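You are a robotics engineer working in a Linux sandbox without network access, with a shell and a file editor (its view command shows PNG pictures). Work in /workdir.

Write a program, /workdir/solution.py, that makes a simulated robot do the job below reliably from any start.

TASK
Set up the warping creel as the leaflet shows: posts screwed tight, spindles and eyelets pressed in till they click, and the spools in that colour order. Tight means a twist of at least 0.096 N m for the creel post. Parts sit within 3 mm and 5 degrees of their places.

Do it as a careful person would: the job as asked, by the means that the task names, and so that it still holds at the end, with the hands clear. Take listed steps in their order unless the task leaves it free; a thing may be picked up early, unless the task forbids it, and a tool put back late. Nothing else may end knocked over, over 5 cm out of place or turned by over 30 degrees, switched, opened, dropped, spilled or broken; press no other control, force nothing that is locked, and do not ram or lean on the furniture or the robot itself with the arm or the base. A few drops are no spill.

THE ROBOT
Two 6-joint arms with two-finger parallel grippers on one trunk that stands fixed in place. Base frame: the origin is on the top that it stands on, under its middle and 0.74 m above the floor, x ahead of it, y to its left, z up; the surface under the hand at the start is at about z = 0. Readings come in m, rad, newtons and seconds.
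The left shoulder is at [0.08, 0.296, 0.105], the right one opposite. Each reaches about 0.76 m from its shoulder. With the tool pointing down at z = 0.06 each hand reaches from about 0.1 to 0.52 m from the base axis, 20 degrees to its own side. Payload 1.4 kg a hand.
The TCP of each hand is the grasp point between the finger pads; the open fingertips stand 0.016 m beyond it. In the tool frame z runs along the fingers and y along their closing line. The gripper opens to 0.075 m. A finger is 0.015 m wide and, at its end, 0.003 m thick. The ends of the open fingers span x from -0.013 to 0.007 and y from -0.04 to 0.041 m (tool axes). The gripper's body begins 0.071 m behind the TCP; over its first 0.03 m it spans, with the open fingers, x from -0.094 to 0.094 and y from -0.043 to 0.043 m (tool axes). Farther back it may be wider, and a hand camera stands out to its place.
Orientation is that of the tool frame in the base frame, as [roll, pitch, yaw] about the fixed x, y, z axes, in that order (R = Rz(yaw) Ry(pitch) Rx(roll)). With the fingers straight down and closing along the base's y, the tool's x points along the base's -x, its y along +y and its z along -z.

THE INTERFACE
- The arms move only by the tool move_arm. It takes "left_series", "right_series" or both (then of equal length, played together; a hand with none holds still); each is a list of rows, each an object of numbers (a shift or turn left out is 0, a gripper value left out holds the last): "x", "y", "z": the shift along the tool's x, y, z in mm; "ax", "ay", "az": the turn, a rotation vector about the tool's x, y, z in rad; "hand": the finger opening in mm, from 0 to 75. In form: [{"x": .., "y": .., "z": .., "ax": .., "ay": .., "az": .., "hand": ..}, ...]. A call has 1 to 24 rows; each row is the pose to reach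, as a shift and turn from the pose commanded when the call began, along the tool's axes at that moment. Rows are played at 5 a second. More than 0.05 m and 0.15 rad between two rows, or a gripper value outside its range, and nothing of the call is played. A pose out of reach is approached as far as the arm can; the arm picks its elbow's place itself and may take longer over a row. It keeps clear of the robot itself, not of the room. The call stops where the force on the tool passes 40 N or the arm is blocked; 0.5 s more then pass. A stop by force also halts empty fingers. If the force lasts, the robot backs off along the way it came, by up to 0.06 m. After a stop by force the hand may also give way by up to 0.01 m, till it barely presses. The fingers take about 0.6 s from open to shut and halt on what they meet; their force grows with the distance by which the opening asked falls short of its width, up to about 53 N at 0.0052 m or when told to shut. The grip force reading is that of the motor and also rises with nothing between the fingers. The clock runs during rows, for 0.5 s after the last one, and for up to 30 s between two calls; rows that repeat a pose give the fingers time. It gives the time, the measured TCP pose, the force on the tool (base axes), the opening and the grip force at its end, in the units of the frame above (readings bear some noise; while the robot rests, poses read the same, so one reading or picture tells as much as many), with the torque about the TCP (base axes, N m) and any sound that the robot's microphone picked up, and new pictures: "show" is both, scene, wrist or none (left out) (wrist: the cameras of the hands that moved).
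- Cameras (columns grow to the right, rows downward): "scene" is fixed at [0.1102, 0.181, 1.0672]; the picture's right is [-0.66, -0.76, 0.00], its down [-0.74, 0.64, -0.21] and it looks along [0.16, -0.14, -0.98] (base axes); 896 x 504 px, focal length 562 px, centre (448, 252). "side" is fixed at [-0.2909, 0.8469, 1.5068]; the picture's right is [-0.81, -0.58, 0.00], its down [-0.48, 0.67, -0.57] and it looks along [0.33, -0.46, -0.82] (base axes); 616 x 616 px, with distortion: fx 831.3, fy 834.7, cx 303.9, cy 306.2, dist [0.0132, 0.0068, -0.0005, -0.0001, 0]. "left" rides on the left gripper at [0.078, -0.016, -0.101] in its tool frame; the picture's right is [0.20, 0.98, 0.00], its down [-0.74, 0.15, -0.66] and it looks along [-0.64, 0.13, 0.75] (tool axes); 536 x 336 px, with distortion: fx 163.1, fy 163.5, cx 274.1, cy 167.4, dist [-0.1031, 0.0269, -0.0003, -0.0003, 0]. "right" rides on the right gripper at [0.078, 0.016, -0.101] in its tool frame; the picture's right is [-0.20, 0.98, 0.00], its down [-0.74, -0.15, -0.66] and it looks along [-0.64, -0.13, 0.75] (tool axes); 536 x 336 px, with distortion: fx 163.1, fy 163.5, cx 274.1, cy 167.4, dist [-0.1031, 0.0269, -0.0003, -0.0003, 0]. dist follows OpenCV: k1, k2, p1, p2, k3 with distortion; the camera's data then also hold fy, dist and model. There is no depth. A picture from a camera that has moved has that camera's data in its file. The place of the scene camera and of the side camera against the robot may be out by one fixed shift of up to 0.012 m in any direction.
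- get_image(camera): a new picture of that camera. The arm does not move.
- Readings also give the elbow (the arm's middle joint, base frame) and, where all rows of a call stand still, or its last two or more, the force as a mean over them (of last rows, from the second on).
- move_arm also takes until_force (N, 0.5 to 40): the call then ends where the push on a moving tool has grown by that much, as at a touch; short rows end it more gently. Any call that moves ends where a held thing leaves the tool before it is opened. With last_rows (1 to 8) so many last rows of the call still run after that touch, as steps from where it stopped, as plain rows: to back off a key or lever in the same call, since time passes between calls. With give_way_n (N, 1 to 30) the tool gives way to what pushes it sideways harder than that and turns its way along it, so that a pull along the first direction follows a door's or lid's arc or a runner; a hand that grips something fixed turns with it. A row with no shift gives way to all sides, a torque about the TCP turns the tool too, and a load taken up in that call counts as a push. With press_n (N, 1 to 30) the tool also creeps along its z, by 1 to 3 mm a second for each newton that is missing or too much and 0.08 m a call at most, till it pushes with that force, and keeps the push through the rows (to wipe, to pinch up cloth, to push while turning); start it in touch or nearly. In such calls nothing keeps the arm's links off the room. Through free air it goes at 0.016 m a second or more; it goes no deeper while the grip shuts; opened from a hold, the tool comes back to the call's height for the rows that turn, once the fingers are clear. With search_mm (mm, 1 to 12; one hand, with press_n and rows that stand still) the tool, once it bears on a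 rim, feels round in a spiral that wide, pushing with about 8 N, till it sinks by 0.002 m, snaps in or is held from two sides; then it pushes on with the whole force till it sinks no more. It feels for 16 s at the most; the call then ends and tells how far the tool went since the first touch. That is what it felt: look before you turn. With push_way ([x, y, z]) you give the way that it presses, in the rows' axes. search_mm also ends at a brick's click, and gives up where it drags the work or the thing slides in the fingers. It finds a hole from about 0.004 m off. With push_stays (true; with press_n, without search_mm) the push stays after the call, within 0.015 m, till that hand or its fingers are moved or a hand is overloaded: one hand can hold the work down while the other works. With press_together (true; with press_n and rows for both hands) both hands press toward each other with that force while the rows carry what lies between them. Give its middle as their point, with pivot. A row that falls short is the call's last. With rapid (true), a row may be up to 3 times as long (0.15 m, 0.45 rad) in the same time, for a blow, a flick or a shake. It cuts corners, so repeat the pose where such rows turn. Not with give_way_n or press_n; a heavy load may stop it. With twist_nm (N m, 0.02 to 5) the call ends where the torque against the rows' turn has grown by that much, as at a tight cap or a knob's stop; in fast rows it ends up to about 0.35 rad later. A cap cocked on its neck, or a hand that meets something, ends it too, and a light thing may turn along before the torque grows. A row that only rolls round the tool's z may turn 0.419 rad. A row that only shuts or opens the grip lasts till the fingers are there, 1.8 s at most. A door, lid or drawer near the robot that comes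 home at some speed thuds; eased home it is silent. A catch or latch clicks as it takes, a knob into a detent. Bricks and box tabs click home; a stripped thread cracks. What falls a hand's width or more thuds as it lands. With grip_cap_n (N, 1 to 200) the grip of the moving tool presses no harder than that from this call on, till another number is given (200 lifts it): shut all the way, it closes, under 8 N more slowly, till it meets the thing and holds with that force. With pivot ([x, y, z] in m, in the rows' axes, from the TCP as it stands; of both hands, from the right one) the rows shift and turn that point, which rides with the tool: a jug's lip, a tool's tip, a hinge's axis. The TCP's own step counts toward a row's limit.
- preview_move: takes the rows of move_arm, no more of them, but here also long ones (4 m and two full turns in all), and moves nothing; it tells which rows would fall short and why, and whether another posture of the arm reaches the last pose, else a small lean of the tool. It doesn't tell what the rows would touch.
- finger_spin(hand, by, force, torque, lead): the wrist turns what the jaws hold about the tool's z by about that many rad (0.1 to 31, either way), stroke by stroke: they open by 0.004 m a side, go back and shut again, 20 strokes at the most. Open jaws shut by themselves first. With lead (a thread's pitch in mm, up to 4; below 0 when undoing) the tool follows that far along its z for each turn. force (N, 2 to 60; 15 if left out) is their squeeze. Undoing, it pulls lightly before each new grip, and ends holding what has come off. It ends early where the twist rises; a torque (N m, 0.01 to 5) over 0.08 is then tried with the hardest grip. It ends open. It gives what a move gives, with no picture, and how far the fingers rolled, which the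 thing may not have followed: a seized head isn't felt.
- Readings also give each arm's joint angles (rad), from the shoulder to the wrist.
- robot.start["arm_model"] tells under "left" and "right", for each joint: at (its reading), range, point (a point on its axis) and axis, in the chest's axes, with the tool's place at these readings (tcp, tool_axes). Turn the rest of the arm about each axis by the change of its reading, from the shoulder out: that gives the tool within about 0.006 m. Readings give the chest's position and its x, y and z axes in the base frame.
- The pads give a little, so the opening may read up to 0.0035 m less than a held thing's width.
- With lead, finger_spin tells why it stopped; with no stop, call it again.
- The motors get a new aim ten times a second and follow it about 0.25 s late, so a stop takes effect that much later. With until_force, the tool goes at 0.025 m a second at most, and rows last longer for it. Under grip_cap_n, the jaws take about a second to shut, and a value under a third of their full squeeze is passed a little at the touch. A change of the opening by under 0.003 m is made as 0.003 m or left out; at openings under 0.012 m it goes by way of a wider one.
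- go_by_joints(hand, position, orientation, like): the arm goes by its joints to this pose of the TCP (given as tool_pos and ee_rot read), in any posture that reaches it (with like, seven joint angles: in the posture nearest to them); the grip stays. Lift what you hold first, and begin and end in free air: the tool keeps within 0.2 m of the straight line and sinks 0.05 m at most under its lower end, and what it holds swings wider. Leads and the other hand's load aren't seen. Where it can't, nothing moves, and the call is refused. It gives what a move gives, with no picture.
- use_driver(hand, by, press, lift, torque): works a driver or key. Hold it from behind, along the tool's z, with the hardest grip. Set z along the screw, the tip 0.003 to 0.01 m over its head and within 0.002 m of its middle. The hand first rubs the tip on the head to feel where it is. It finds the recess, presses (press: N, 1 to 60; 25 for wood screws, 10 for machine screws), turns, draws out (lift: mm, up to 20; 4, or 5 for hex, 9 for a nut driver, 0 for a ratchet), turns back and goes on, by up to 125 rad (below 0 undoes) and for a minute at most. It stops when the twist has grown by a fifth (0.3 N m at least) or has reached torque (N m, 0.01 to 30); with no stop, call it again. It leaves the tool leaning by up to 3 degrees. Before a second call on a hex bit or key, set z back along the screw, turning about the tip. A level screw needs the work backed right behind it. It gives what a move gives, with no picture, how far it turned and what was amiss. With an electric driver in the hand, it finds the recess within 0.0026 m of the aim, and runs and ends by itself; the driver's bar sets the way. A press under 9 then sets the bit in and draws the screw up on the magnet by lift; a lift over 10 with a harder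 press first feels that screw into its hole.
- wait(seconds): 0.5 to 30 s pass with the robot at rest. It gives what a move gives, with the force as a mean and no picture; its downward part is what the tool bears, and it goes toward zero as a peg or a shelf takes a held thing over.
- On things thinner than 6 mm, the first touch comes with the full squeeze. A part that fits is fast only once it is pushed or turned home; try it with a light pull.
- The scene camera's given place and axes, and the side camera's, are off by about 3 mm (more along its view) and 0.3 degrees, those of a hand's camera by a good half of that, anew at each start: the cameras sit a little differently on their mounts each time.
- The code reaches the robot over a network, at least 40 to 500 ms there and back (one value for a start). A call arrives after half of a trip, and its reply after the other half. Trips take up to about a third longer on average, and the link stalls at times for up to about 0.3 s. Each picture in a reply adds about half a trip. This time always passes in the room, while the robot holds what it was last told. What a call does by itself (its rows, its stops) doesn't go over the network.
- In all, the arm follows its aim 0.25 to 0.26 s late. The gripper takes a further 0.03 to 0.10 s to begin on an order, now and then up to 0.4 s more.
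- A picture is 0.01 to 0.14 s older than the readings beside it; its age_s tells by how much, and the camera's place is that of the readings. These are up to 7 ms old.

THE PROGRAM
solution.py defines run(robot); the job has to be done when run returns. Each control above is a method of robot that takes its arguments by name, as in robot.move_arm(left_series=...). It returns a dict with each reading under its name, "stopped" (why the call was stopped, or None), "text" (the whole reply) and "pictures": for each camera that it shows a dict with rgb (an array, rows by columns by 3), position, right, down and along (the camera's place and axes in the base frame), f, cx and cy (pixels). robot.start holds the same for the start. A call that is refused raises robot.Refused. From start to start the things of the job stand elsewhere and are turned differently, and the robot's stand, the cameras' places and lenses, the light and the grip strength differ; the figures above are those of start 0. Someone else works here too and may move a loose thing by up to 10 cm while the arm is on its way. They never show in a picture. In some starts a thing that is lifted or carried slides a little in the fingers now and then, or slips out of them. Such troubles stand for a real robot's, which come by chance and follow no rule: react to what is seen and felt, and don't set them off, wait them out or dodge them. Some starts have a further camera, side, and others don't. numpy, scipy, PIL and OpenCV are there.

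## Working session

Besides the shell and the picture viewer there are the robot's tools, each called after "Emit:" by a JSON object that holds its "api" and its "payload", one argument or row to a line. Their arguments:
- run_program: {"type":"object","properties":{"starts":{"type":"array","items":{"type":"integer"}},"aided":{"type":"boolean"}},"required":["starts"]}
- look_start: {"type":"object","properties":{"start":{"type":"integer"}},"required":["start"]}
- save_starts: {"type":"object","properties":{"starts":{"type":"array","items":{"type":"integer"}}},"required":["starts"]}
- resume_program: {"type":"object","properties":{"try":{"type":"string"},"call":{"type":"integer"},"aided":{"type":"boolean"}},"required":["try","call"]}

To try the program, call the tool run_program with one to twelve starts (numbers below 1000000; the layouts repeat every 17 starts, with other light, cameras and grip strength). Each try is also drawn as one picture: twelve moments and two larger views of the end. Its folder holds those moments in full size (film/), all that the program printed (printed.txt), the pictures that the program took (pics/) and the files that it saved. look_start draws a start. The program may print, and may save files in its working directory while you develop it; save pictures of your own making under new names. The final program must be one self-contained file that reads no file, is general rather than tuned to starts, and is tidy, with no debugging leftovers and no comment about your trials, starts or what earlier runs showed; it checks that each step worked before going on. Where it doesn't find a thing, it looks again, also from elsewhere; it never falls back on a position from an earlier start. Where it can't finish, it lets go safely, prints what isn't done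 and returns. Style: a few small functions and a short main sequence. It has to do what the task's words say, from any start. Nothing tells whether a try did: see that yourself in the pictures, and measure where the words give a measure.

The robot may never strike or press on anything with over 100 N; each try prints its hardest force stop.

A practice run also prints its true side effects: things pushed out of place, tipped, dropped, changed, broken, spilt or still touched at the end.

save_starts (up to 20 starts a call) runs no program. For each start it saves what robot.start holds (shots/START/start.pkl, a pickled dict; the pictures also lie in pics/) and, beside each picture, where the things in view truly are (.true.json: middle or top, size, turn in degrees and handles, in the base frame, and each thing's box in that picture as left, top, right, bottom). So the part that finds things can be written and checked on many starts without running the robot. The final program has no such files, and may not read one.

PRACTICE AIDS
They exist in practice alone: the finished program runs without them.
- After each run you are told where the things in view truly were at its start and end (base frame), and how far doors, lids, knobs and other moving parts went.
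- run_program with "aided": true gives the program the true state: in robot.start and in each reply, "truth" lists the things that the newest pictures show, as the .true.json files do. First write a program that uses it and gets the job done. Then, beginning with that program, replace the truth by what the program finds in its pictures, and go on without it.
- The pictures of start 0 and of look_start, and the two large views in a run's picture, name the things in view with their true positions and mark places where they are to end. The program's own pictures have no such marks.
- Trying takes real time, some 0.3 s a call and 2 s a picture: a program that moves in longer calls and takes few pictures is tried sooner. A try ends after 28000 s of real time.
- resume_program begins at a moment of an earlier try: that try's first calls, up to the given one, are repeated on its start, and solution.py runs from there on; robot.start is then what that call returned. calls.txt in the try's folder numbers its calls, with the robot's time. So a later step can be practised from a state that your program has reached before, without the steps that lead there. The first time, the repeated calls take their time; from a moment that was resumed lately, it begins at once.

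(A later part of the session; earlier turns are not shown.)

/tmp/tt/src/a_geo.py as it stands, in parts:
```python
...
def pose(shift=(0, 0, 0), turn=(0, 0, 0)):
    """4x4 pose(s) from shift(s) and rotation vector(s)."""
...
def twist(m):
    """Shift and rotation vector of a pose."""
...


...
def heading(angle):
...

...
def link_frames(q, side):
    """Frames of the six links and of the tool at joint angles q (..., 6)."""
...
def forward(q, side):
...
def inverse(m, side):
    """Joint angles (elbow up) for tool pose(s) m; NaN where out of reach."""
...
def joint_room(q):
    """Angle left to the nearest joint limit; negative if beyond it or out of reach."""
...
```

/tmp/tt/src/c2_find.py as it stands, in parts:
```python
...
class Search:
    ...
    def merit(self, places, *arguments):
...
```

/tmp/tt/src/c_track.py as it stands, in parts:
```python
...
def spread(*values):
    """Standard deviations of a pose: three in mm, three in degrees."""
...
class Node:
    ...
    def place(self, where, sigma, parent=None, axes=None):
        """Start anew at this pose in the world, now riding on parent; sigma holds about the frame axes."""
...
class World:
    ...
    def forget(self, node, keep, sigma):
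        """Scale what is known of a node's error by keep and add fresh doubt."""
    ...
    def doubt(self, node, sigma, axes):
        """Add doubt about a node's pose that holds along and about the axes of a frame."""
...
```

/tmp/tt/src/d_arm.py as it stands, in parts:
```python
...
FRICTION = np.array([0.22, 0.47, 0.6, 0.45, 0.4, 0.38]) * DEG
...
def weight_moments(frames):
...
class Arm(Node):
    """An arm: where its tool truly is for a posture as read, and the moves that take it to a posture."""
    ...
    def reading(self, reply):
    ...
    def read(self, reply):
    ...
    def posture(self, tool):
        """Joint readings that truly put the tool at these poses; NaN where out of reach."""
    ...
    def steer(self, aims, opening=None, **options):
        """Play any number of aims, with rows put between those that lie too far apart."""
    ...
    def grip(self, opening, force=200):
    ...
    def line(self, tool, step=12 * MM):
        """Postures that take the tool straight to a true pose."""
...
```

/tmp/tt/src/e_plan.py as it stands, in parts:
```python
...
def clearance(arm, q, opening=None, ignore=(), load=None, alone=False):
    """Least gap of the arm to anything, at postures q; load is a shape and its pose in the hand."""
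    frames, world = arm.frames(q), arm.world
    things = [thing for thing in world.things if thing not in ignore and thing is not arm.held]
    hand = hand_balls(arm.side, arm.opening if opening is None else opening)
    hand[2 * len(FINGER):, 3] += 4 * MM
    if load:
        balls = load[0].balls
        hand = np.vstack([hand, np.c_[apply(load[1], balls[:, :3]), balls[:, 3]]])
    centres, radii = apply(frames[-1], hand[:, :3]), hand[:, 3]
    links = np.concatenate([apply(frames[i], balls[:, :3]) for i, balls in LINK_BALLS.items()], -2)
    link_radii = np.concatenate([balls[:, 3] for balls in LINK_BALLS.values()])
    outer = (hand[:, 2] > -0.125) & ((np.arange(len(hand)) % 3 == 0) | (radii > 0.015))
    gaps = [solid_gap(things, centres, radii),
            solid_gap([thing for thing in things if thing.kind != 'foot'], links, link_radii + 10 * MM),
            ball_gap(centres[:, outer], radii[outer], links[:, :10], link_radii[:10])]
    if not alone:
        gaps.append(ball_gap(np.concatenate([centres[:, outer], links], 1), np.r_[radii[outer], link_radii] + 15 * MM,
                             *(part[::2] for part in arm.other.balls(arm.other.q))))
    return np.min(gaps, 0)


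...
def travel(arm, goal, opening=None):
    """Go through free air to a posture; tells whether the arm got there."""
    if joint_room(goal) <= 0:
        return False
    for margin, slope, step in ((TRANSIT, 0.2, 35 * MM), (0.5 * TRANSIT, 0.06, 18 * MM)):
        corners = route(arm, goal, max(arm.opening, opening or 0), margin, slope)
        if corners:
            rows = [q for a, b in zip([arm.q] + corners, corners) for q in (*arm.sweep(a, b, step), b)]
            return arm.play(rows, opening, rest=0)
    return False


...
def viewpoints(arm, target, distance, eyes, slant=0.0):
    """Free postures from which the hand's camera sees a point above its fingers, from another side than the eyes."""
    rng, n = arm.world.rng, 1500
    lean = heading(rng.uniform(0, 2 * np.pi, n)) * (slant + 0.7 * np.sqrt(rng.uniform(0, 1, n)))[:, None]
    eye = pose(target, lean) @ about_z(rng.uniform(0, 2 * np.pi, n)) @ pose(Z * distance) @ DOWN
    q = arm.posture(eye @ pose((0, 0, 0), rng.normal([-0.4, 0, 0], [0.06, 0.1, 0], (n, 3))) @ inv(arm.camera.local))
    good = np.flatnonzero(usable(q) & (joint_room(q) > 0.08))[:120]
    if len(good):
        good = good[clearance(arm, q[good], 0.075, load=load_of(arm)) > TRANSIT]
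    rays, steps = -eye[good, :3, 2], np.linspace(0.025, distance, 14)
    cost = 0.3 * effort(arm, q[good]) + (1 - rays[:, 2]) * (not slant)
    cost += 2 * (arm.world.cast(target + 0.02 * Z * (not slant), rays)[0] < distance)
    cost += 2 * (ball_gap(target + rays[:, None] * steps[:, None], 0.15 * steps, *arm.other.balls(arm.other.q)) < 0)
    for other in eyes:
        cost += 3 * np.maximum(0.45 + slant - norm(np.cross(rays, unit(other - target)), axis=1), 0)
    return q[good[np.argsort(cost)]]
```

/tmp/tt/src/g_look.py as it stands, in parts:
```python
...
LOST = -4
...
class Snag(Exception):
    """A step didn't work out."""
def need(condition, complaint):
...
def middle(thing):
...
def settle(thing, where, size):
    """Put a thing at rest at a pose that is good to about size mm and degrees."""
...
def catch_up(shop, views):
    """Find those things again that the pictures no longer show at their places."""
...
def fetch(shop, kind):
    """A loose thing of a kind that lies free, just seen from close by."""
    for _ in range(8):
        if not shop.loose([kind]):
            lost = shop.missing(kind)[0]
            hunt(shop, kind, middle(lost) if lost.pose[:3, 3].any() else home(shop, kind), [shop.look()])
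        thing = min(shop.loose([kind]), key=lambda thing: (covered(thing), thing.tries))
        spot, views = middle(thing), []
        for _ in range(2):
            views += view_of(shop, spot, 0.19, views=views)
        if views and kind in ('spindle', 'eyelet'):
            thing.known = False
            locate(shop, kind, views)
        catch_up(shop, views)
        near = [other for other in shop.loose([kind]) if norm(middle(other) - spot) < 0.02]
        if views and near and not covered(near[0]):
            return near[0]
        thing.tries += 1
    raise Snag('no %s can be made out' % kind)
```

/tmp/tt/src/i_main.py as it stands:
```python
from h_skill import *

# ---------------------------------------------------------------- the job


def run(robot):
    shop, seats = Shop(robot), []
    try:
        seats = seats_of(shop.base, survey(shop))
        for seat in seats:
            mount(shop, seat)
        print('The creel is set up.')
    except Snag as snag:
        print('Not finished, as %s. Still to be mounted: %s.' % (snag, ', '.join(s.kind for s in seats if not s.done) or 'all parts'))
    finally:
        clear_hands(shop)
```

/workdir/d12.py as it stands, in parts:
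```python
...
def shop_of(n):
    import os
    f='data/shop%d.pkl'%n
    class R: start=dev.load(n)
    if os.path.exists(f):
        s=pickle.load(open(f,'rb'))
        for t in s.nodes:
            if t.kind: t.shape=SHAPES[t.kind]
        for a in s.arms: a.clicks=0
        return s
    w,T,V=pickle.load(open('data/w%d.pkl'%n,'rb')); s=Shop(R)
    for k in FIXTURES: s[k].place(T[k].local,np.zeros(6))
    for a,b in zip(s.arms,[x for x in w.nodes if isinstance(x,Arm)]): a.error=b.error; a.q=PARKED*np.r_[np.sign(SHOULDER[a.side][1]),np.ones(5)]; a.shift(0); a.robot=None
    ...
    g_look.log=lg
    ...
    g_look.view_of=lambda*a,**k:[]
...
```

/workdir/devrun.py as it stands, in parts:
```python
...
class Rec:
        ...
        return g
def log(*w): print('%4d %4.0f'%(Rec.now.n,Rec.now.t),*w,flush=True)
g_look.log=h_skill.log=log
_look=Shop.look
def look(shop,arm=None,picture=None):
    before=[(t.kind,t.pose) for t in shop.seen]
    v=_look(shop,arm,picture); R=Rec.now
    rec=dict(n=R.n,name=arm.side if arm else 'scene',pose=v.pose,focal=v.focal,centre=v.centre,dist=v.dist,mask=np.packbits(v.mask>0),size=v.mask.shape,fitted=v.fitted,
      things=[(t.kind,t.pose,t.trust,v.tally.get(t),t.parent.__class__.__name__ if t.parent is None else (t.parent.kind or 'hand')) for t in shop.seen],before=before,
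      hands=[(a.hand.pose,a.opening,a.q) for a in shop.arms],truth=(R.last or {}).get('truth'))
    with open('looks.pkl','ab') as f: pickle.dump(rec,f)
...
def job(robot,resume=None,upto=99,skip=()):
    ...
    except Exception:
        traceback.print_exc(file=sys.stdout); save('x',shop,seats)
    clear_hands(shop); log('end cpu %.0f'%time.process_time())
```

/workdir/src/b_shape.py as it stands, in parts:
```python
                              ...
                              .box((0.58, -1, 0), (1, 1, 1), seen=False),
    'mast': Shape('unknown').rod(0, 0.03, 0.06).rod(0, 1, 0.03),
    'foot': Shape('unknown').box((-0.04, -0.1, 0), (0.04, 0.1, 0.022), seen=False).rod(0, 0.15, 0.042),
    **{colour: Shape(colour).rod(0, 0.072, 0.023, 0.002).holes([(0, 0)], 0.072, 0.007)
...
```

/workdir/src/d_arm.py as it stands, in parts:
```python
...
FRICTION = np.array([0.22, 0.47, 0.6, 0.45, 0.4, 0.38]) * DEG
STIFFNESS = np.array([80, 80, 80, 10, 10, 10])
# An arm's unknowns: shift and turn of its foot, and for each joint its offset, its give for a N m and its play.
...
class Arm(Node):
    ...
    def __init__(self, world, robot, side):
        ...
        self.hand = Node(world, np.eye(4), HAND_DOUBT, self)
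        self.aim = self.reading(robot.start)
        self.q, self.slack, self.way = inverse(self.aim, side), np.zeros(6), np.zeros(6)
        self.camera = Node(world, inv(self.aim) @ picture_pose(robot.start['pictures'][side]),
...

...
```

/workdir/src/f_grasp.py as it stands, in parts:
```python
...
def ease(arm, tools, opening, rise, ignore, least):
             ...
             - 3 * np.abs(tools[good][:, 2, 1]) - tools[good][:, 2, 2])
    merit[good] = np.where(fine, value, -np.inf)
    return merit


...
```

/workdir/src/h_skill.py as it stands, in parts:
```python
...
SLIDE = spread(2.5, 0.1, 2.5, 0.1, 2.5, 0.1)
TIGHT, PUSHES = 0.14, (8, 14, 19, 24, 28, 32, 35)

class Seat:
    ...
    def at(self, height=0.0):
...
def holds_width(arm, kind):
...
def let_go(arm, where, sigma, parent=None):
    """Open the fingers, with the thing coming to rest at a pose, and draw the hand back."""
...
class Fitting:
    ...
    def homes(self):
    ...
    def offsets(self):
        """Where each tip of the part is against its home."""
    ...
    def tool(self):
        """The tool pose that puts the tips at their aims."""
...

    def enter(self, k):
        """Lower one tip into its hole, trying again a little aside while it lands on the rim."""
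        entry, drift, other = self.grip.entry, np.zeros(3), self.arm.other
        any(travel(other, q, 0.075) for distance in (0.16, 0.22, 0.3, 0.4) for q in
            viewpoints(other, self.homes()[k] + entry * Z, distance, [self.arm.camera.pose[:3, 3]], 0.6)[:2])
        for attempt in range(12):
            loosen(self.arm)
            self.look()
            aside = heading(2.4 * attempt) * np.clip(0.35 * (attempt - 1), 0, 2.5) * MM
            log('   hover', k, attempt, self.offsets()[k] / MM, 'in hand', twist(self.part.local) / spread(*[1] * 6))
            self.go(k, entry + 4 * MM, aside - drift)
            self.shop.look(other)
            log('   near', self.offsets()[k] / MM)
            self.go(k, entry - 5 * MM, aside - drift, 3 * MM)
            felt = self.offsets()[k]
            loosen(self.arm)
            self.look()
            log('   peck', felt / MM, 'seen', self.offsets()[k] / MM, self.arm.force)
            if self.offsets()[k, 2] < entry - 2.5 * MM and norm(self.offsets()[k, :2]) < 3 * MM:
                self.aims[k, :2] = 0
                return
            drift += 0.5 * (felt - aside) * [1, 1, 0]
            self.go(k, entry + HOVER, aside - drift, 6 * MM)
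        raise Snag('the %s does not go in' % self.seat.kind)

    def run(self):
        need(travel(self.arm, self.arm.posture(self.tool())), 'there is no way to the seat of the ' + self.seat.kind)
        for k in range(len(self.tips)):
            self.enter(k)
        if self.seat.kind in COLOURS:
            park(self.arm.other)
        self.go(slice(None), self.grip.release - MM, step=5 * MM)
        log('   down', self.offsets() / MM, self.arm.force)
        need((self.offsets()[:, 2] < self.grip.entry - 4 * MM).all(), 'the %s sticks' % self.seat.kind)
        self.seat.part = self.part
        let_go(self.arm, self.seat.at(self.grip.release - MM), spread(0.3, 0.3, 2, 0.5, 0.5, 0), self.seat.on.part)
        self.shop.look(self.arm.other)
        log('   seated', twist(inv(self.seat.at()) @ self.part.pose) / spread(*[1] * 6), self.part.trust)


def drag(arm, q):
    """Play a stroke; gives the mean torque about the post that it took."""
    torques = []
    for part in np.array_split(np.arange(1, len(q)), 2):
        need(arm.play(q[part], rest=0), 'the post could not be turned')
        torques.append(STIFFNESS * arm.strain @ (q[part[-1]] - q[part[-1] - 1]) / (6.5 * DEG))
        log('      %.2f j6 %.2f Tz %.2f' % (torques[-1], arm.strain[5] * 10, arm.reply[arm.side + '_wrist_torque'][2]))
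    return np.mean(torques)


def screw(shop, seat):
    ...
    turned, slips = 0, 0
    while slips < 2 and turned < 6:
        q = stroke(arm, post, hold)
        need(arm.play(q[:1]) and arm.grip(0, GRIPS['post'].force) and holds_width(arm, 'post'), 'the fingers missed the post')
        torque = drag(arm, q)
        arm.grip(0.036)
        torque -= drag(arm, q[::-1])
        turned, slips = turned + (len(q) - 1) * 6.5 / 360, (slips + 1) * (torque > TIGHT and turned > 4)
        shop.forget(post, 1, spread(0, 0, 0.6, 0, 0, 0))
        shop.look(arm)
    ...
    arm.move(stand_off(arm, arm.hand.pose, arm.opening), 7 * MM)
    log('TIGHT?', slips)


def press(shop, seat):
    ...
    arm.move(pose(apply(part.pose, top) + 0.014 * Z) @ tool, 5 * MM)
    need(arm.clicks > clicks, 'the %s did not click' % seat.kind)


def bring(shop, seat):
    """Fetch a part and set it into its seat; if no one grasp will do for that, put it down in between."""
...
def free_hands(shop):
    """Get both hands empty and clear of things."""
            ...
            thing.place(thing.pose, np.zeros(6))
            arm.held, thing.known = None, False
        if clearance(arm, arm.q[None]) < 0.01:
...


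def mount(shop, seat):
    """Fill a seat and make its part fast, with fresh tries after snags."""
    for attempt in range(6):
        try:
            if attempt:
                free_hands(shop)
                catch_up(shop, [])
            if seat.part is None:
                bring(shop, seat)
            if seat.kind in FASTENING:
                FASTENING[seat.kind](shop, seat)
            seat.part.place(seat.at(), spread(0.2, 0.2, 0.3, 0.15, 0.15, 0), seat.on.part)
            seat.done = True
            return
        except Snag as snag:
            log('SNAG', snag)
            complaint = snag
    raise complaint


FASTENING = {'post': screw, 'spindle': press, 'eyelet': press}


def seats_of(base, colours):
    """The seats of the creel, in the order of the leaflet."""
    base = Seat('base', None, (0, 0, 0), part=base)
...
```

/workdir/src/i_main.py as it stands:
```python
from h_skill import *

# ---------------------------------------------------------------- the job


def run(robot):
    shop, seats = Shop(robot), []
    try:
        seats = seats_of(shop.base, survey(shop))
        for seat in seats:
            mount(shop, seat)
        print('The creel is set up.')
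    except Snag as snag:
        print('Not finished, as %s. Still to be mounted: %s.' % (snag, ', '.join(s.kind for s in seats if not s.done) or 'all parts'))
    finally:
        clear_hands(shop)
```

View /workdir/v/m.png

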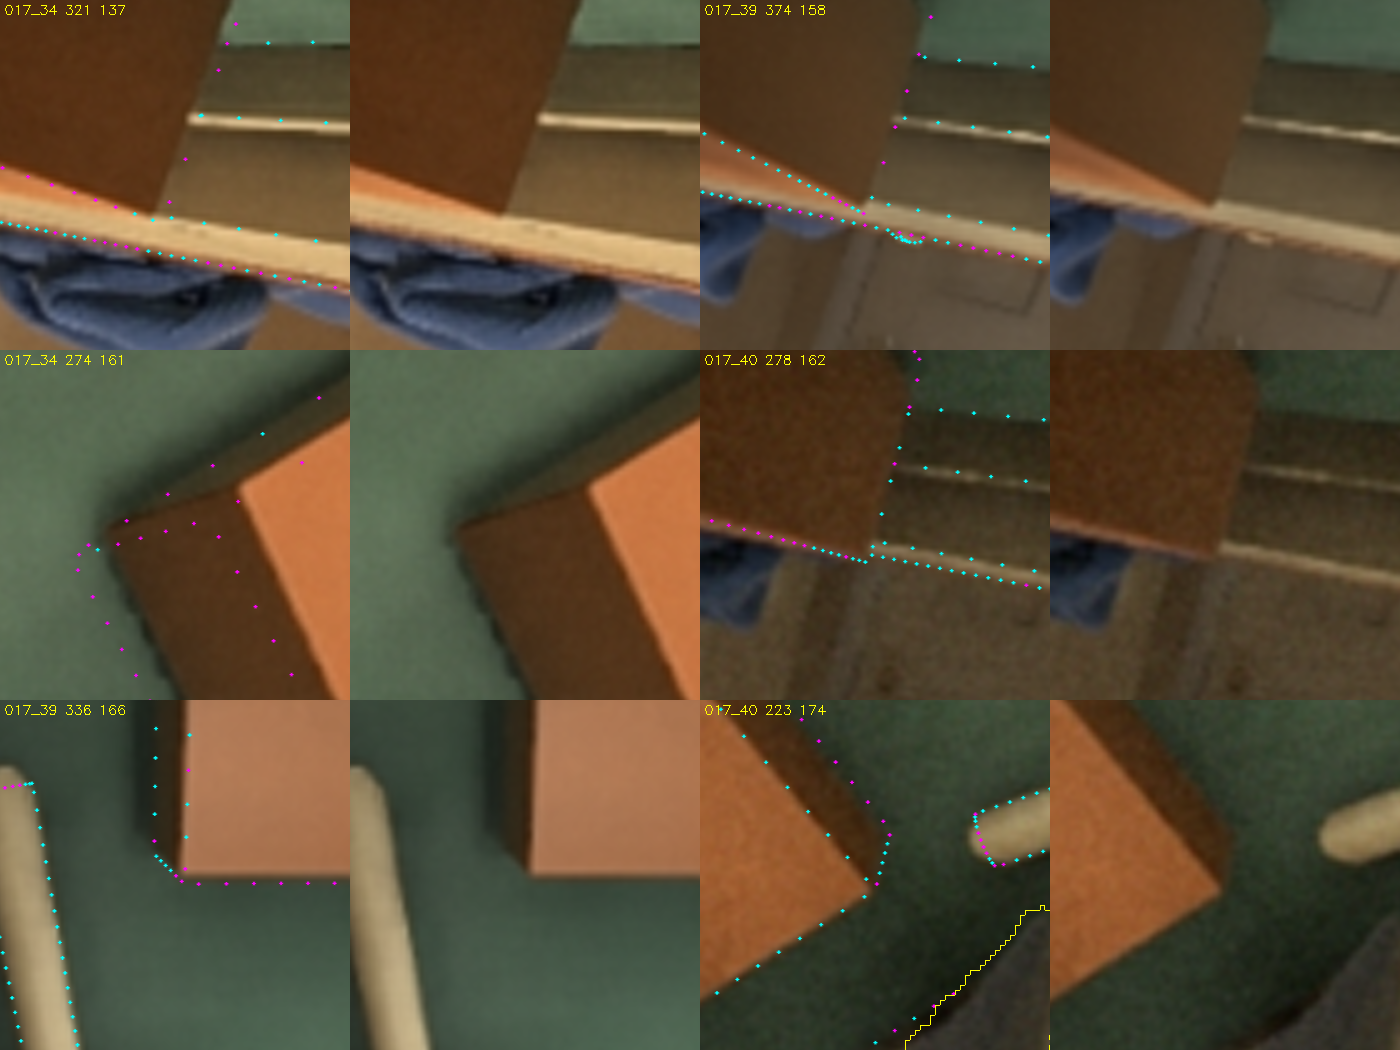

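```bash
cd /workdir; grep -n -B4 "stroke" runs/017_start39/printed.txt | sed -n 1,45p | cut -c1-150
```

```text
29-  65  169       0.15 j6 0.11 Tz 0.06
30-  66  173       0.32 j6 0.08 Tz 0.07
31-  68  178       0.11 j6 -0.08 Tz -0.08
32-  69  183       0.25 j6 -0.06 Tz -0.07
33:  70  183    stroke 0.65 torque 0.05 [ 0.1  0.1  1.  -0.2  0.  -0. ]
34-  73  191       0.14 j6 0.11 Tz 0.10
35-  74  195       0.38 j6 0.08 Tz 0.09
36-  76  200       0.13 j6 -0.06 Tz -0.04
37-  77  205       0.37 j6 -0.05 Tz -0.01
38:  78  205    stroke 1.30 torque 0.02 [ 0.1  0.1  0.4 -0.2  0.  -0. ]
39-  81  213       0.16 j6 0.13 Tz 0.11
40-  82  217       0.53 j6 0.16 Tz 0.10
41-  84  222       0.11 j6 -0.05 Tz -0.09
42-  85  226       0.33 j6 -0.06 Tz -0.07
43:  86  226    stroke 1.95 torque 0.12 [ 0.1  0.1 -0.2 -0.1  0.  -0. ]
44-  89  235       0.12 j6 0.10 Tz 0.07
45-  90  239       0.33 j6 0.12 Tz 0.06
46-  92  244       0.14 j6 -0.11 Tz -0.07
47-  93  248       0.45 j6 -0.05 Tz -0.12
48:  94  248    stroke 2.60 torque -0.07 [ 0.1  0.1 -0.7 -0.1  0.1 -0. ]
49-  97  256       0.17 j6 0.14 Tz 0.06
50-  98  261       0.43 j6 0.15 Tz 0.12
51- 100  266       0.12 j6 -0.08 Tz -0.06
52- 101  270       0.37 j6 -0.06 Tz -0.10
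53: 102  270    stroke 3.25 torque 0.06 [ 0.1  0.1 -1.3 -0.1  0.1 -0. ]
54- 105  278       0.17 j6 0.16 Tz 0.10
55- 106  282       0.30 j6 0.15 Tz 0.08
56- 108  288       0.14 j6 -0.11 Tz -0.07
57- 109  292       0.36 j6 -0.12 Tz -0.12
58: 110  292    stroke 3.90 torque -0.01 [ 0.1  0.1 -2.  -0.1  0.  -0. ]
59- 113  300       0.48 j6 0.45 Tz 0.46
60- 114  304       0.59 j6 0.35 Tz 0.36
61- 116  310       0.14 j6 -0.10 Tz -0.05
62- 117  314       0.26 j6 -0.05 Tz -0.06
63: 118  314    stroke 4.55 torque 0.33 [ 0.1  0.1 -2.5 -0.1  0.1 -0. ]
64- 121  322       0.46 j6 0.45 Tz 0.39
65- 122  326       0.61 j6 0.39 Tz 0.26
66- 124  332       0.11 j6 -0.04 Tz -0.06
67- 125  336       0.36 j6 -0.09 Tz -0.03
68: 126  336    stroke 5.20 torque 0.30 [ 0.1  0.1 -2.8 -0.1  0.1 -0. ]
69- 129  344       0.43 j6 0.40 Tz 0.41
70- 130  348       0.68 j6 0.33 Tz 0.23
71- 132  354       0.09 j6 -0.04 Tz -0.09
72- 133  358       0.31 j6 -0.08 Tz -0.06
73: 134  358    stroke 5.85 torque 0.36 [ 0.1  0.1 -2.8 -0.1  0.1 -0. ]
```

```bash
cd /workdir; cp -r src /tmp/src_017; cat > /tmp/p.py <<'E'
import re
def sub(f,a,b,n=1):
    p='/workdir/'+(f if '.' in f else 'src/'+f+'.py'); s=open(p).read()
    assert s.count(a)==n,(f,a[:60],s.count(a)); open(p,'w').write(s.replace(a,b))
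def func(f,name,new):
    """replace a def (top level or method) by new text"""
    p='/workdir/'+(f if '.' in f else 'src/'+f+'.py'); s=open(p).read()
    m=list(re.finditer(r'^( *)(def|class) %s\b.*\n(?:\1 .*\n|\n+(?=\1 ))*'%re.escape(name),s,re.M)); assert len(m)==1,(f,name,len(m))
    open(p,'w').write(s[:m[0].start()]+new.lstrip('\n')+s[m[0].end():])
E
cp /tmp/p.py ed.py; cat > /tmp/1.py <<'E'
from ed import *
sub('b_shape',"rod(0, 0.03, 0.06).rod(0, 1, 0.03)","rod(0, 0.045, 0.075).rod(0, 1, 0.045)")
sub('b_shape',"box((-0.04, -0.1, 0), (0.04, 0.1, 0.022), seen=False).rod(0, 0.15, 0.042)","box((-0.055, -0.115, 0), (0.055, 0.115, 0.037), seen=False).rod(0, 0.165, 0.057)")
sub('e_plan',"links[:, :10], link_radii[:10])]","links[:, :10], link_radii[:10] + 12 * MM * (np.arange(10) < 4))]")
sub('d_arm',"STIFFNESS = np","""# How far each joint trails its aim by friction and for a N m of weight, and how well that is known beforehand.
LAG, LAG_DOUBT = np.c_[FRICTION, np.zeros(6)], np.c_[0.3 * FRICTION, np.array([.01, .08, .08, .6, .6, .6]) * DEG]
STIFFNESS = np""")
sub('d_arm',"        self.aim = self.reading(robot.start)\n","        self.aim, self.shunned = self.reading(robot.start), []\n        self.lag, self.lag_cov = LAG.copy(), np.square(LAG_DOUBT)[:, None] * np.eye(2)\n")
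func('d_arm','play','''
    def burdens(self, q):
        return np.c_[self.way, weight_moments(link_frames(q, self.side))]

    def learn(self, moved):
        """Note how far the joints that have just moved freely trail their aims."""
        burdens = self.burdens(self.q)
        reach = np.einsum('jab,jb->ja', self.lag_cov, burdens) * (np.abs(moved) > 2 * DEG)[:, None]
        gain = reach / ((reach * burdens).sum(1) + (0.15 * DEG) ** 2)[:, None]
        self.lag = self.lag + gain * (self.strain - (self.lag * burdens).sum(1))[:, None]
        self.lag_cov = self.lag_cov - gain[:, :, None] * reach[:, None]

    def play(self, postures, opening=None, rest=1, **options):
        """Go through postures, aiming beyond each by what friction and weight hold back."""
        aims = []
        for before, q in zip([self.q, *postures], postures):
            self.way = np.clip(self.way + (q - before) / (0.12 * DEG), -1, 1)
            aims.append(forward(np.clip(q + (self.lag * self.burdens(q)).sum(1), LOW + 0.003, HIGH - 0.003), self.side))
        return self.steer(aims + aims[-1:] * rest, opening, **options)
''')
func('d_arm','move','''
    def move(self, tool, step=12 * MM, run_up=0.0):
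        """Take the tool straight to a true pose; tells whether it could. A run-up keeps joints from sticking short of it."""
        postures = self.line(tool, step)
        if run_up:
            moved = postures[-1] - self.q
            start = postures[-1] - np.copysign(np.maximum(np.abs(moved), run_up), moved)
            postures = np.vstack([start, np.linspace(start, postures[-1], len(postures) + 1)])
        return bool((joint_room(postures) > 0).all()) and self.play(postures)
''')
sub('e_plan',"""            return arm.play(rows, opening, rest=0)
""","""            last_leg = goal - [arm.q, *corners][-2]
            if not arm.play(rows, opening):
                return False
            arm.learn(last_leg)
            return True
""")
sub('f_grasp',"    merit[good] = np.where","    value -= sum(4 * (norm(q[0] - shunned, axis=1) < 0.35) for shunned in arm.shunned)\n    merit[good] = np.where")
sub('g_look',"        spot, views = middle(thing), []\n","        spot, views = middle(thing), []\n        settle(thing, thing.pose, 2)\n")
sub('h_skill',"TIGHT, PUSHES = 0.14, (8","TURNING_GRIP, TIGHT, PUSHES = 28, 0.11, (8")
func('h_skill','loosen','''
def loosen(arm, share=1.0):
    """Allow that the held thing may have slid between the pads."""
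    arm.world.doubt(arm.held, share * SLIDE, arm.hand.pose)


def jog(shop, size):
    """Allow that the base may have been pushed by about size mm."""
    shop.forget(shop.base, 1, size * spread(1, 1, 0, 0, 0, 0.3))
''')
func('h_skill','go','''
    def go(self, k, height, aside=0, step=4 * MM, run_up=0.0):
        self.aims[k] = Z * height + aside
        need(self.arm.move(self.tool(), step, run_up) and holds_width(self.arm, self.seat.kind), 'the %s met something' % self.seat.kind)

    def sinks(self, k, depth, aside):
        """Lower a tip to a depth in its hole; tells whether it went along."""
        self.go(k, self.grip.entry - depth, aside, 3 * MM)
        log('     sink %.0f' % (depth / MM), self.offsets()[k] / MM, self.arm.force)
        return self.offsets()[k, 2] < self.grip.entry - 0.55 * depth
''')
func('h_skill','enter','''
    def enter(self, k):
        """Lower one tip into its hole, trying again a little aside while it lands on the rim."""
        entry, drift, other = self.grip.entry, np.zeros(3), self.arm.other
        any(travel(other, q, 0.075) for distance in (0.2, 0.26, 0.33, 0.4) for q in
            viewpoints(other, self.homes()[k] + entry * Z, distance, [self.arm.camera.pose[:3, 3]], 0.5)[:2])
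        for attempt in range(12):
            loosen(self.arm, 0.3 if attempt % 3 else 1)
            self.look()
            aside = heading(2.4 * attempt) * np.clip(0.35 * (attempt - 2), 0, 2.5) * MM
            log('   hover', k, attempt, self.offsets()[k] / MM, 'in hand', twist(self.part.local) / spread(*[1] * 6))
            for _ in range(3):
                self.go(k, entry + 2 * MM, aside - drift, 3 * MM, 0 if k else 1.1 * DEG)
                miss = (self.offsets()[k] - aside) * [1, 1, 0]
                log('     near', self.offsets()[k] / MM)
                if norm(miss) < 1.3 * MM:
                    break
                drift += 0.6 * miss
                self.go(k, entry + HOVER, aside - drift, 6 * MM)
            if self.sinks(k, 5 * MM, aside - drift) and self.sinks(k, min(entry - self.grip.release + MM, 11 * MM), aside - drift):
                self.aims[k, :2] = -drift[:2]
                return
            self.go(k, entry + HOVER, aside - drift, 6 * MM)
            jog(self.shop, 0.2)
        raise Snag('the %s does not go in' % self.seat.kind)
''')
func('h_skill','run','''
    def run(self):
        need(travel(self.arm, self.arm.posture(self.tool())), 'there is no way to the seat of the ' + self.seat.kind)
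        for k in range(len(self.tips)):
            self.enter(k)
        self.go(slice(None), self.grip.release - MM, self.aims * [1, 1, 0], 5 * MM)
        log('   down', self.offsets() / MM, self.arm.force)
        need((self.offsets()[:, 2] < self.grip.release + 4 * MM).all(), 'the %s sticks' % self.seat.kind)
        self.seat.part = self.part
        jog(self.shop, 0.3)
        let_go(self.arm, self.seat.at(self.grip.release - MM), spread(0.3, 0.3, 2, 0.5, 0.5, 0), self.seat.on.part)
        self.shop.look(self.arm.other)
        log('   seated', twist(inv(self.seat.at()) @ self.part.pose) / spread(*[1] * 6), self.part.trust)
        need(self.part.trust > LOST, 'the %s did not stay in its seat' % self.seat.kind)
''')
func('h_skill','drag','''
def drag(arm, q):
    """Play a stroke; gives the mean torque that the wrist bore in it."""
    torques = []
    for part in np.array_split(q[1:], 2):
        need(arm.play(part, rest=0) or 'left the tool' in arm.reply['text'], 'the post could not be turned')
        torques += [STIFFNESS[5] * arm.strain[5], arm.reply[arm.side + '_wrist_torque'][2]]
    return np.mean(torques)
''')
sub('h_skill',"while slips < 2 and turned < 6:","while slips < 2 and turned < 7:")
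sub('h_skill',"arm.grip(0, GRIPS['post'].force) and","arm.grip(0, TURNING_GRIP) and")
sub('h_skill',"torque -= drag(arm, q[::-1])","torque += drag(arm, q[::-1])")
sub('h_skill',"(torque > TIGHT and turned > 4)\n","(torque > TIGHT)\n        jog(shop, 2.5 if slips else 0.5)\n")
sub('h_skill',"    log('TIGHT?', slips)\n","    need(slips == 2 and (inv(seat.at()) @ post.pose)[2, 3] < 1.5 * MM, 'the post does not tighten')\n")
sub('h_skill',"""    need(arm.clicks > clicks, 'the %s did not click' % seat.kind)
""","""    jog(shop, 1)
    shop.look(arm)
    need(arm.clicks > clicks, 'the %s did not click' % seat.kind)
""")
func('h_skill','mount','''
def mount(shop, seat):
    """Fill a seat and make its part fast, with fresh tries after snags."""
    for attempt in range(6):
        try:
            if attempt:
                free_hands(shop)
                if seat.part and seat.part.trust < LOST:
                    seat.part.place(seat.part.pose, np.zeros(6))
                    seat.part.trust, seat.part = 2 * LOST, None
                catch_up(shop, [])
            if seat.part is None:
                bring(shop, seat)
            if seat.kind in FASTENING:
                FASTENING[seat.kind](shop, seat)
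            seat.part.place(seat.at(), spread(0.2, 0.2, 0.3, 0.15, 0.15, 0), seat.on.part)
            seat.done = True
            return
        except Snag as snag:
            log('SNAG', snag)
            complaint = snag
            for arm in shop.arms:
                arm.shunned.append(arm.q)
    raise complaint
''')
sub('h_skill',"arm.held, thing.known = None, False","arm.held, thing.trust = None, 2 * LOST")
sub('devrun.py',"def log(*w): print('%4d %4.0f'%(Rec.now.n,Rec.now.t),*w,flush=True)","""def log(*w):
    with open('log.txt','a') as f: print('%4d %4.0f'%(Rec.now.n,Rec.now.t),*w,file=f)
_call=Arm.call
def call(arm,aims,opening=None,**o):
    q0=arm.q; ok=_call(arm,aims,opening,**o)
    with open('moves.pkl','ab') as f: pickle.dump(dict(n=Rec.now.n,side=arm.side,q0=q0,q=arm.q,aims=inverse(np.array(aims),arm.side),way=arm.way,ok=ok,held=arm.held and arm.held.kind,lag=arm.lag,force=arm.force,
       who=[f.name for f in traceback.extract_stack()[-7:-1]]),f)
    return ok
Arm.call=call""")
sub('devrun.py',"traceback.print_exc(file=sys.stdout); save","log(traceback.format_exc()); print('FAILED',sys.exc_info()[1]); save")
E
PYTHONPATH=. python3 /tmp/1.py && sed -i 's/(slant + 0.7 \* np.sqrt/(slant + (0.7 - 0.4 * slant) * np.sqrt/' src/e_plan.py && export OMP_NUM_THREADS=1 && sed -i 's/for a in s.arms: a.clicks=0/for a in s.arms: a.clicks=0; a.shunned=[]/' d12.py && (python3 d12.py post,spindle,blue,white,red,yellow,rail,eyelet 0 1 2 4 5 6 7 8 > /tmp/a.txt & python3 d12.py post,spindle,blue,white,red,yellow,rail,eyelet 9 10 11 12 13 14 15 16 > /tmp/b.txt; wait; cat /tmp/a.txt /tmp/b.txt | sed -E 's/ x-?[0-9]+ h-?[0-9]+//g; s/ o[0-9]+//g; s/ l-?[0-9]+//g; s/ m([-0-9]+)\.[0-9]/\1/g')
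```

```text
layout 0 [0.34 0.05] ['eyelet', 'eyelet', 'eyelet', 'eyelet']
   po: l16 l 38 l0 | po: l16 r 25 r0 | sp: l12 P l c10 | sp: l-0 > l14 P l c11 | sp: l10 > l14 P l c12 | sp: l11 > l14 P r c12 | bl: r16 | wh: r16 | re: r16 | ye: l15 | ra: l13 roll 0 | ey: r13 P l c24 | ey: l6 > r13 P l c25 | ey: r10 P l c27 | ey: - P r c27 19s
layout 1 [0.29 0.2 ] ['eyelet', 'eyelet', 'eyelet', 'eyelet']
   po: l16 l 38 l0 | po: l16 l 38 l0 | sp: l14 P l c9 | sp: l13 P l c9 | sp: l14 P l c9 | sp: l14 P l c10 | bl: l16 | wh: l16 | re: l16 | ye: l16 | ra: l13 roll 0 | ey: NONE P l c23 | ey: l13 P l c22 | ey: l13 P l c20 | ey: - P l c20 14s
layout 2 [0.34 0.15] ['eyelet', 'eyelet', 'eyelet', 'eyelet']
   po: l16 l 38 l0 | po: l16 l 24 l0 | sp: l13 P l c10 | sp: l15 P l c10 | sp: l13 P l c11 | sp: l11 > l14 P l c12 | bl: r15 | wh: l16 | re: r16 | ye: l16 | ra: l12 roll 0 | ey: r6 P l c25 | ey: r12 P l c25 | ey: - P l c24 | ey: - P l c27 14s
layout 4 [0.29 0.15] []
   po: l16 l 34 l0 | po: l16 r 24 r0 | sp: l14 P l c9 | sp: l16 P l c9 | sp: l11 > l14 P l c10 | sp: l3 > l14 P l c11 | bl: r15 | wh: l16 | re: l16 | ye: l16 | ra: l13 roll 0 | ey: r13 P l c27 | ey: r14 P l c26 | ey: r13 P l c24 | ey: r15 P l c27 18s
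layout 5 [0.34 0.3 ] ['yellow']
   po: l16 l 37 l0 | po: l16 l 38 l0 | sp: l9 > l14 P l c10 | sp: l13 P l c9 | sp: l13 P l c9 | sp: l12 P l c10 | bl: l16 | wh: l16 | re: l16 | ye: - | ra: l10 roll 0 | ey: l0 > l13 P l c18 | ey: NONE P l c18 | ey: l13 P l c20 | ey: l13 P l c20 15s
layout 6 [0.34 0.35] ['red', 'eyelet', 'eyelet', 'eyelet', 'eyelet']
   po: l16 l 38 l0 | po: l16 l 38 l0 | sp: l9 > l14 P l c10 | sp: l12 P l c10 | sp: l10 > l14 P l c9 | sp: l11 > l15 P l c10 | bl: l16 | wh: l16 | re: - | ye: l16 | ra: l11 roll 0 | ey: l2 > l13 P l c17 | ey: l14 P l c16 | ey: - P l c17 | ey: - P l c17 15s
layout 7 [0.29 0.2 ] ['spindle', 'spindle', 'spindle', 'spindle', 'eyelet', 'eyelet', 'eyelet', 'eyelet']
   po: l16 l 39 l0 | po: l16 l 38 l0 | sp: l12 P l c9 | sp: l8 P l c9 | sp: l14 P l c10 | sp: - P l c11 | bl: l16 | wh: l16 | re: l16 | ye: l16 | ra: l13 roll 0 | ey: r1 > r13 P l c28 | ey: l14 P l c25 | ey: r12 P l c26 | ey: - P l c24 14s
layout 8 [0.34 0.05] ['yellow', 'eyelet', 'eyelet', 'eyelet', 'eyelet']
   po: l16 l 32 l0 | po: l16 r 30 r0 | sp: r14 P l c11 | sp: l9 P l c11 | sp: l11 > l14 P l c13 | sp: l15 P r c12 | bl: r16 | wh: r16 | re: r16 | ye: - | ra: l13 roll 0 | ey: r13 P l c26 | ey: r13 P l c28 | ey: r12 P r c28 | ey: - P r c25 13s
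   front 5.075887678855855 4.200740013558493
   leaflet (np.float64(1.8354423573605998), ('blue', 'white', 'red', 'yellow')) 1.3265051412857822
layout 9 [0.34 0.05] ['yellow', 'eyelet', 'eyelet', 'eyelet', 'eyelet']
   po: l16 l 38 l0 | po: l16 r 25 r0 | sp: r13 P l c10 | sp: l15 P l c11 | sp: l9 P l c12 | sp: l9 > l14 P r c12 | bl: r15 | wh: r16 | re: l16 | ye: - | ra: l14 roll 0 | ey: r7 P l c20 | ey: r13 P l c23 | ey: r12 P l c25 | ey: - P r c28 16s
layout 10 [0.24 0.3 ] ['eyelet', 'eyelet', 'eyelet', 'eyelet']
   po: l16 l 39 l0 | po: l16 l 39 l0 | sp: l14 P l c8 | sp: l10 > l14 P l c8 | sp: l11 P l c8 | sp: l10 > l14 P l c8 | bl: l16 | wh: l16 | re: l16 | ye: l16 | ra: l11 roll 0 | ey: l13 P l c25 | ey: NONE P l c29 | ey: r13 NOPUSH | ey: - P l c22 16s
layout 11 [0.34 0.15] []
   po: l16 l 38 l0 | po: l16 l 28 l0 | sp: l13 P l c10 | sp: l14 P l c10 | sp: l12 P l c11 | sp: l8 P l c12 | bl: r15 | wh: l16 | re: l16 | ye: l16 | ra: l13 roll 0 | ey: l2 > l13 P l c18 | ey: l13 P l c19 | ey: r13 P l c20 | ey: r7 P l c24 18s
layout 12 [0.29 0.35] ['eyelet', 'eyelet', 'eyelet', 'eyelet']
   po: l16 l 38 l0 | po: l16 l 39 l0 | sp: l14 P l c9 | sp: l15 P l c9 | sp: l11 P l c9 | sp: l13 P l c9 | bl: l16 | wh: l16 | re: l16 | ye: l15 | ra: l12 roll 0 | ey: l1 > l13 P l c17 | ey: l14 P l c23 | ey: l13 P l c23 | ey: - P l c19 14sTraceback (most recent call last):
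  File "/workdir/d12.py", line 33, in <module>
    s=shop_of(n); B=s.base.pose; out=[]; print('layout',n,B[:2,3],[k for k in PARTS if s.missing(k)]); t0=time.time()
  File "/workdir/d12.py", line 16, in shop_of
    w,T,V=pickle.load(open('data/w%d.pkl'%n,'rb')); s=Shop(R)
                      ~~~~^^^^^^^^^^^^^^^^^^^^^^^
FileNotFoundError: [Errno 2] No such file or directory: 'data/w13.pkl'
```

```bash
cd /workdir; cat > solution.py <<'E'
import sys; sys.path[:0]=['/workdir']
import devrun
def run(robot): devrun.job(robot)
E
```

```text
(no output)
```

Emit:
{"api": "run_program", "payload": {
  "starts": [34,39,40,45],
  "aided": true
}}

```text
start 34: the program ran to its end; ended at 1082 s after 553 calls; force stops 1, the hardest at 40 N; side effects: cr base tipped; cr post is still touched; picture: runs/019_start34/film.png
truly, at the start (base frame, m): warp spool middle [0.43, -0.31, 0.044], turned 59.0 degrees; warp spool middle [0.343, -0.199, 0.044], turned 158.0 degrees; warp spool middle [0.435, -0.202, 0.044], turned -52.0 degrees; warp spool middle [0.293, -0.294, 0.044], turned -45.0 degrees; guide rail middle [0.357, 0.426, 0.018], turned 0.0 degrees; creel spindle middle [0.152, 0.308, 0.011], turned 86.0 degrees; creel spindle middle [0.508, 0.374, 0.019], turned -67.0 degrees; creel spindle middle [0.198, 0.225, 0.011], turned -96.0 degrees; creel spindle middle [0.148, 0.362, 0.011], turned 86.0 degrees; creel post middle [0.402, 0.29, 0.104], turned -90.0 degrees; creel post middle [0.402, 0.36, 0.104], turned -90.0 degrees; guide eyelet middle [0.217, -0.13, 0.01], turned 179.0 degrees; guide eyelet middle [0.306, -0.354, 0.018], turned 89.0 degrees; guide eyelet middle [0.229, -0.366, 0.022], turned 147.0 degrees; guide eyelet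 middle [0.153, -0.209, 0.009], turned 77.0 degrees; spool board middle [0.337, -0.26, 0.013], turned -90.0 degrees
truly, at the end (base frame, m): warp spool middle [0.43, -0.31, 0.044], turned 60.0 degrees; warp spool middle [0.343, -0.199, 0.044], turned 158.0 degrees; warp spool middle [0.435, -0.201, 0.044], turned -53.0 degrees; warp spool middle [0.293, -0.294, 0.044], turned -45.0 degrees; guide rail middle [0.359, 0.44, 0.018], turned -3.0 degrees; creel spindle middle [0.147, 0.319, 0.011], turned 103.0 degrees; creel spindle middle [0.508, 0.381, 0.019], turned -70.0 degrees; creel spindle middle [0.141, 0.238, 0.011], turned 159.0 degrees; creel spindle middle [0.147, 0.375, 0.011], turned 93.0 degrees; creel post middle [0.114, 0.263, 0.033], turned -95.0 degrees; creel post middle [0.086, -0.019, 0.032], turned 143.0 degrees; guide eyelet middle [0.217, -0.13, 0.01], turned 179.0 degrees; guide eyelet middle [0.306, -0.354, 0.018], turned 89.0 degrees; guide eyelet middle [0.231, -0.363, 0.022], turned 57.0 degrees; guide eyelet middle [0.153, -0.209, 0.009], turned 77.0 degrees; spindle board middle [0.356, 0.376, 0.014], turned -93.0 degrees
FAILED the hand stopped short of the post

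start 39: the program ran to its end; ended at 1179 s after 595 calls; force stops 1, the hardest at 44 N; side effects: cr base tipped; picture: runs/019_start39/film.png
truly, at the start (base frame, m): warp spool middle [0.389, -0.055, 0.044], turned 18.0 degrees; warp spool middle [0.454, 0.14, 0.036], turned -70.0 degrees; warp spool middle [0.442, 0.043, 0.044], turned 124.0 degrees; warp spool middle [0.299, -0.077, 0.044], turned 76.0 degrees; guide rail middle [0.357, 0.676, 0.018], turned 0.0 degrees; creel spindle middle [0.185, 0.636, 0.017], turned 113.0 degrees; creel spindle middle [0.458, 0.589, 0.019], turned -37.0 degrees; creel spindle middle [0.28, 0.732, 0.017], turned 123.0 degrees; creel spindle middle [0.234, 0.483, 0.011], turned -59.0 degrees; creel post middle [0.402, 0.54, 0.104], turned -90.0 degrees; creel post middle [0.402, 0.61, 0.104], turned -90.0 degrees; guide eyelet middle [0.229, 0.11, 0.01], turned -166.0 degrees; guide eyelet middle [0.272, 0.117, 0.01], turned 159.0 degrees; guide eyelet middle [0.289, 0.037, 0.018], turned 79.0 degrees; guide eyelet middle [0.328, -0.012, 0.018], turned 76.0 degrees; creel base middle [0.337, 0.3, 0.017], turned -90.0 degrees
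truly, at the end (base frame, m): warp spool middle [0.164, 0.42, 0.03], turned 81.0 degrees; warp spool middle [0.454, 0.14, 0.036], turned -70.0 degrees; warp spool middle [0.442, 0.043, 0.044], turned 124.0 degrees; warp spool middle [0.299, -0.077, 0.044], turned 76.0 degrees; guide rail middle [0.353, 0.682, 0.018], turned 1.0 degrees; creel spindle middle [0.224, 0.395, 0.051], turned -113.0 degrees; creel spindle middle [0.288, 0.581, 0.077], turned 117.0 degrees; creel spindle middle [0.267, 0.519, 0.069], turned 53.0 degrees; creel spindle middle [0.245, 0.457, 0.06], turned 129.0 degrees; creel post middle [0.178, 0.368, 0.033], turned 77.0 degrees; creel post middle [0.269, 0.634, 0.071], turned 83.0 degrees; guide eyelet middle [0.229, 0.11, 0.01], turned -166.0 degrees; guide eyelet middle [0.272, 0.117, 0.01], turned 159.0 degrees; guide eyelet middle [0.289, 0.037, 0.018], turned 8.0 degrees; guide eyelet middle [0.328, -0.012, 0.018], turned 6.0 degrees; creel base middle [0.304, 0.469, 0.082], turned 71.0 degrees
FAILED no blue can be made out

start 40: the program ran to its end; ended at 1995 s after 1007 calls; force stops 0; side effects: none; picture: runs/019_start40/film.png
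truly, at the start (base frame, m): warp spool middle [0.401, 0.001, 0.044], turned -87.0 degrees; warp spool middle [0.464, 0.229, 0.036], turned 173.0 degrees; warp spool middle [0.313, 0.113, 0.044], turned -124.0 degrees; warp spool middle [0.324, 0.015, 0.044], turned -70.0 degrees; guide rail middle [0.357, 0.726, 0.018], turned 0.0 degrees; creel spindle middle [0.209, 0.531, 0.011], turned -105.0 degrees; creel spindle middle [0.466, 0.611, 0.019], turned 132.0 degrees; creel spindle middle [0.436, 0.54, 0.017], turned -59.0 degrees; creel spindle middle [0.179, 0.662, 0.016], turned 150.0 degrees; creel post middle [0.402, 0.59, 0.104], turned -90.0 degrees; creel post middle [0.402, 0.66, 0.104], turned -90.0 degrees; guide eyelet middle [0.208, 0.147, 0.022], turned 148.0 degrees; guide eyelet middle [0.326, -0.043, 0.018], turned -42.0 degrees; guide eyelet middle [0.221, -0.031, 0.025], turned -57.0 degrees; guide eyelet middle [0.254, 0.035, 0.018], turned 154.0 degrees; creel base middle [0.337, 0.35, 0.017], turned -90.0 degrees
truly, at the end (base frame, m): warp spool middle [0.337, 0.449, 0.075], turned 120.0 degrees; warp spool middle [0.339, 0.384, 0.075], turned -156.0 degrees; warp spool middle [0.339, 0.317, 0.075], turned -114.0 degrees; warp spool middle [0.341, 0.252, 0.075], turned -116.0 degrees; guide rail middle [0.34, 0.35, 0.193], turned 91.0 degrees; creel spindle middle [0.339, 0.383, 0.072], turned -107.0 degrees; creel spindle middle [0.341, 0.251, 0.072], turned 113.0 degrees; creel spindle middle [0.34, 0.317, 0.072], turned -81.0 degrees; creel spindle middle [0.338, 0.449, 0.072], turned 58.0 degrees; creel post middle [0.337, 0.492, 0.109], turned -139.0 degrees; creel post middle [0.341, 0.208, 0.109], turned -143.0 degrees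; guide eyelet middle [0.341, 0.251, 0.202], turned -167.0 degrees; guide eyelet middle [0.34, 0.317, 0.202], turned -144.0 degrees; guide eyelet middle [0.339, 0.383, 0.202], turned -124.0 degrees; guide eyelet middle [0.338, 0.449, 0.202], turned -108.0 degrees; creel base middle [0.339, 0.35, 0.017], turned -89.0 degrees
truly, parts that move: left window handle turns from 0 (shut) to 90 (open) degrees: 0 at the start, 0 to 0 on the way, 0 at the end

start 45: the program ran to its end; ended at 1478 s after 717 calls; force stops 0; side effects: none; picture: runs/019_start45/film.png
truly, at the start (base frame, m): warp spool middle [0.392, -0.24, 0.044], turned -73.0 degrees; warp spool middle [0.354, -0.119, 0.044], turned -149.0 degrees; warp spool middle [0.469, 0.013, 0.036], turned 168.0 degrees; warp spool middle [0.442, -0.146, 0.044], turned 20.0 degrees; guide rail middle [0.357, 0.526, 0.018], turned 0.0 degrees; creel spindle middle [0.221, 0.345, 0.017], turned -36.0 degrees; creel spindle middle [0.199, 0.425, 0.021], turned -79.0 degrees; creel spindle middle [0.461, 0.332, 0.016], turned -4.0 degrees; creel spindle middle [0.382, 0.586, 0.016], turned 78.0 degrees; creel post middle [0.402, 0.39, 0.104], turned -90.0 degrees; creel post middle [0.402, 0.46, 0.104], turned -90.0 degrees; guide eyelet middle [0.28, -0.123, 0.017], turned 144.0 degrees; guide eyelet middle [0.295, -0.028, 0.009], turned 92.0 degrees; guide eyelet middle [0.271, -0.187, 0.018], turned 92.0 degrees; guide eyelet middle [0.239, -0.034, 0.01], turned 178.0 degrees; towel middle [0.461, -0.412, 0.02], its own corners [[0.515, -0.498, 0.001], [0.51, -0.4, 0.001], [0.422, -0.345, 0.001], [0.394, -0.416, 0.001]], 17% lying open
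truly, at the end (base frame, m): warp spool middle [0.392, -0.24, 0.044], turned -73.0 degrees; warp spool middle [0.354, -0.119, 0.044], turned -149.0 degrees; warp spool middle [0.469, 0.013, 0.036], turned 168.0 degrees; warp spool middle [0.442, -0.146, 0.044], turned 20.0 degrees; guide rail middle [0.364, 0.532, 0.018], turned -1.0 degrees; creel spindle middle [0.219, 0.344, 0.017], turned -138.0 degrees; creel spindle middle [0.233, 0.13, 0.025], turned -63.0 degrees; creel spindle middle [0.462, 0.334, 0.016], turned -39.0 degrees; creel spindle middle [0.339, 0.275, 0.072], turned -147.0 degrees; creel post middle [0.34, 0.318, 0.109], turned -87.0 degrees; creel post middle [0.334, 0.034, 0.109], turned 161.0 degrees; guide eyelet middle [0.28, -0.123, 0.017], turned 144.0 degrees; guide eyelet middle [0.295, -0.028, 0.009], turned 92.0 degrees; guide eyelet middle [0.271, -0.187, 0.018], turned 92.0 degrees; guide eyelet middle [0.239, -0.034, 0.01], turned 178.0 degrees; spindle board middle [0.364, 0.467, 0.014], turned -90.0 degrees
FAILED the spindle does not go in
```

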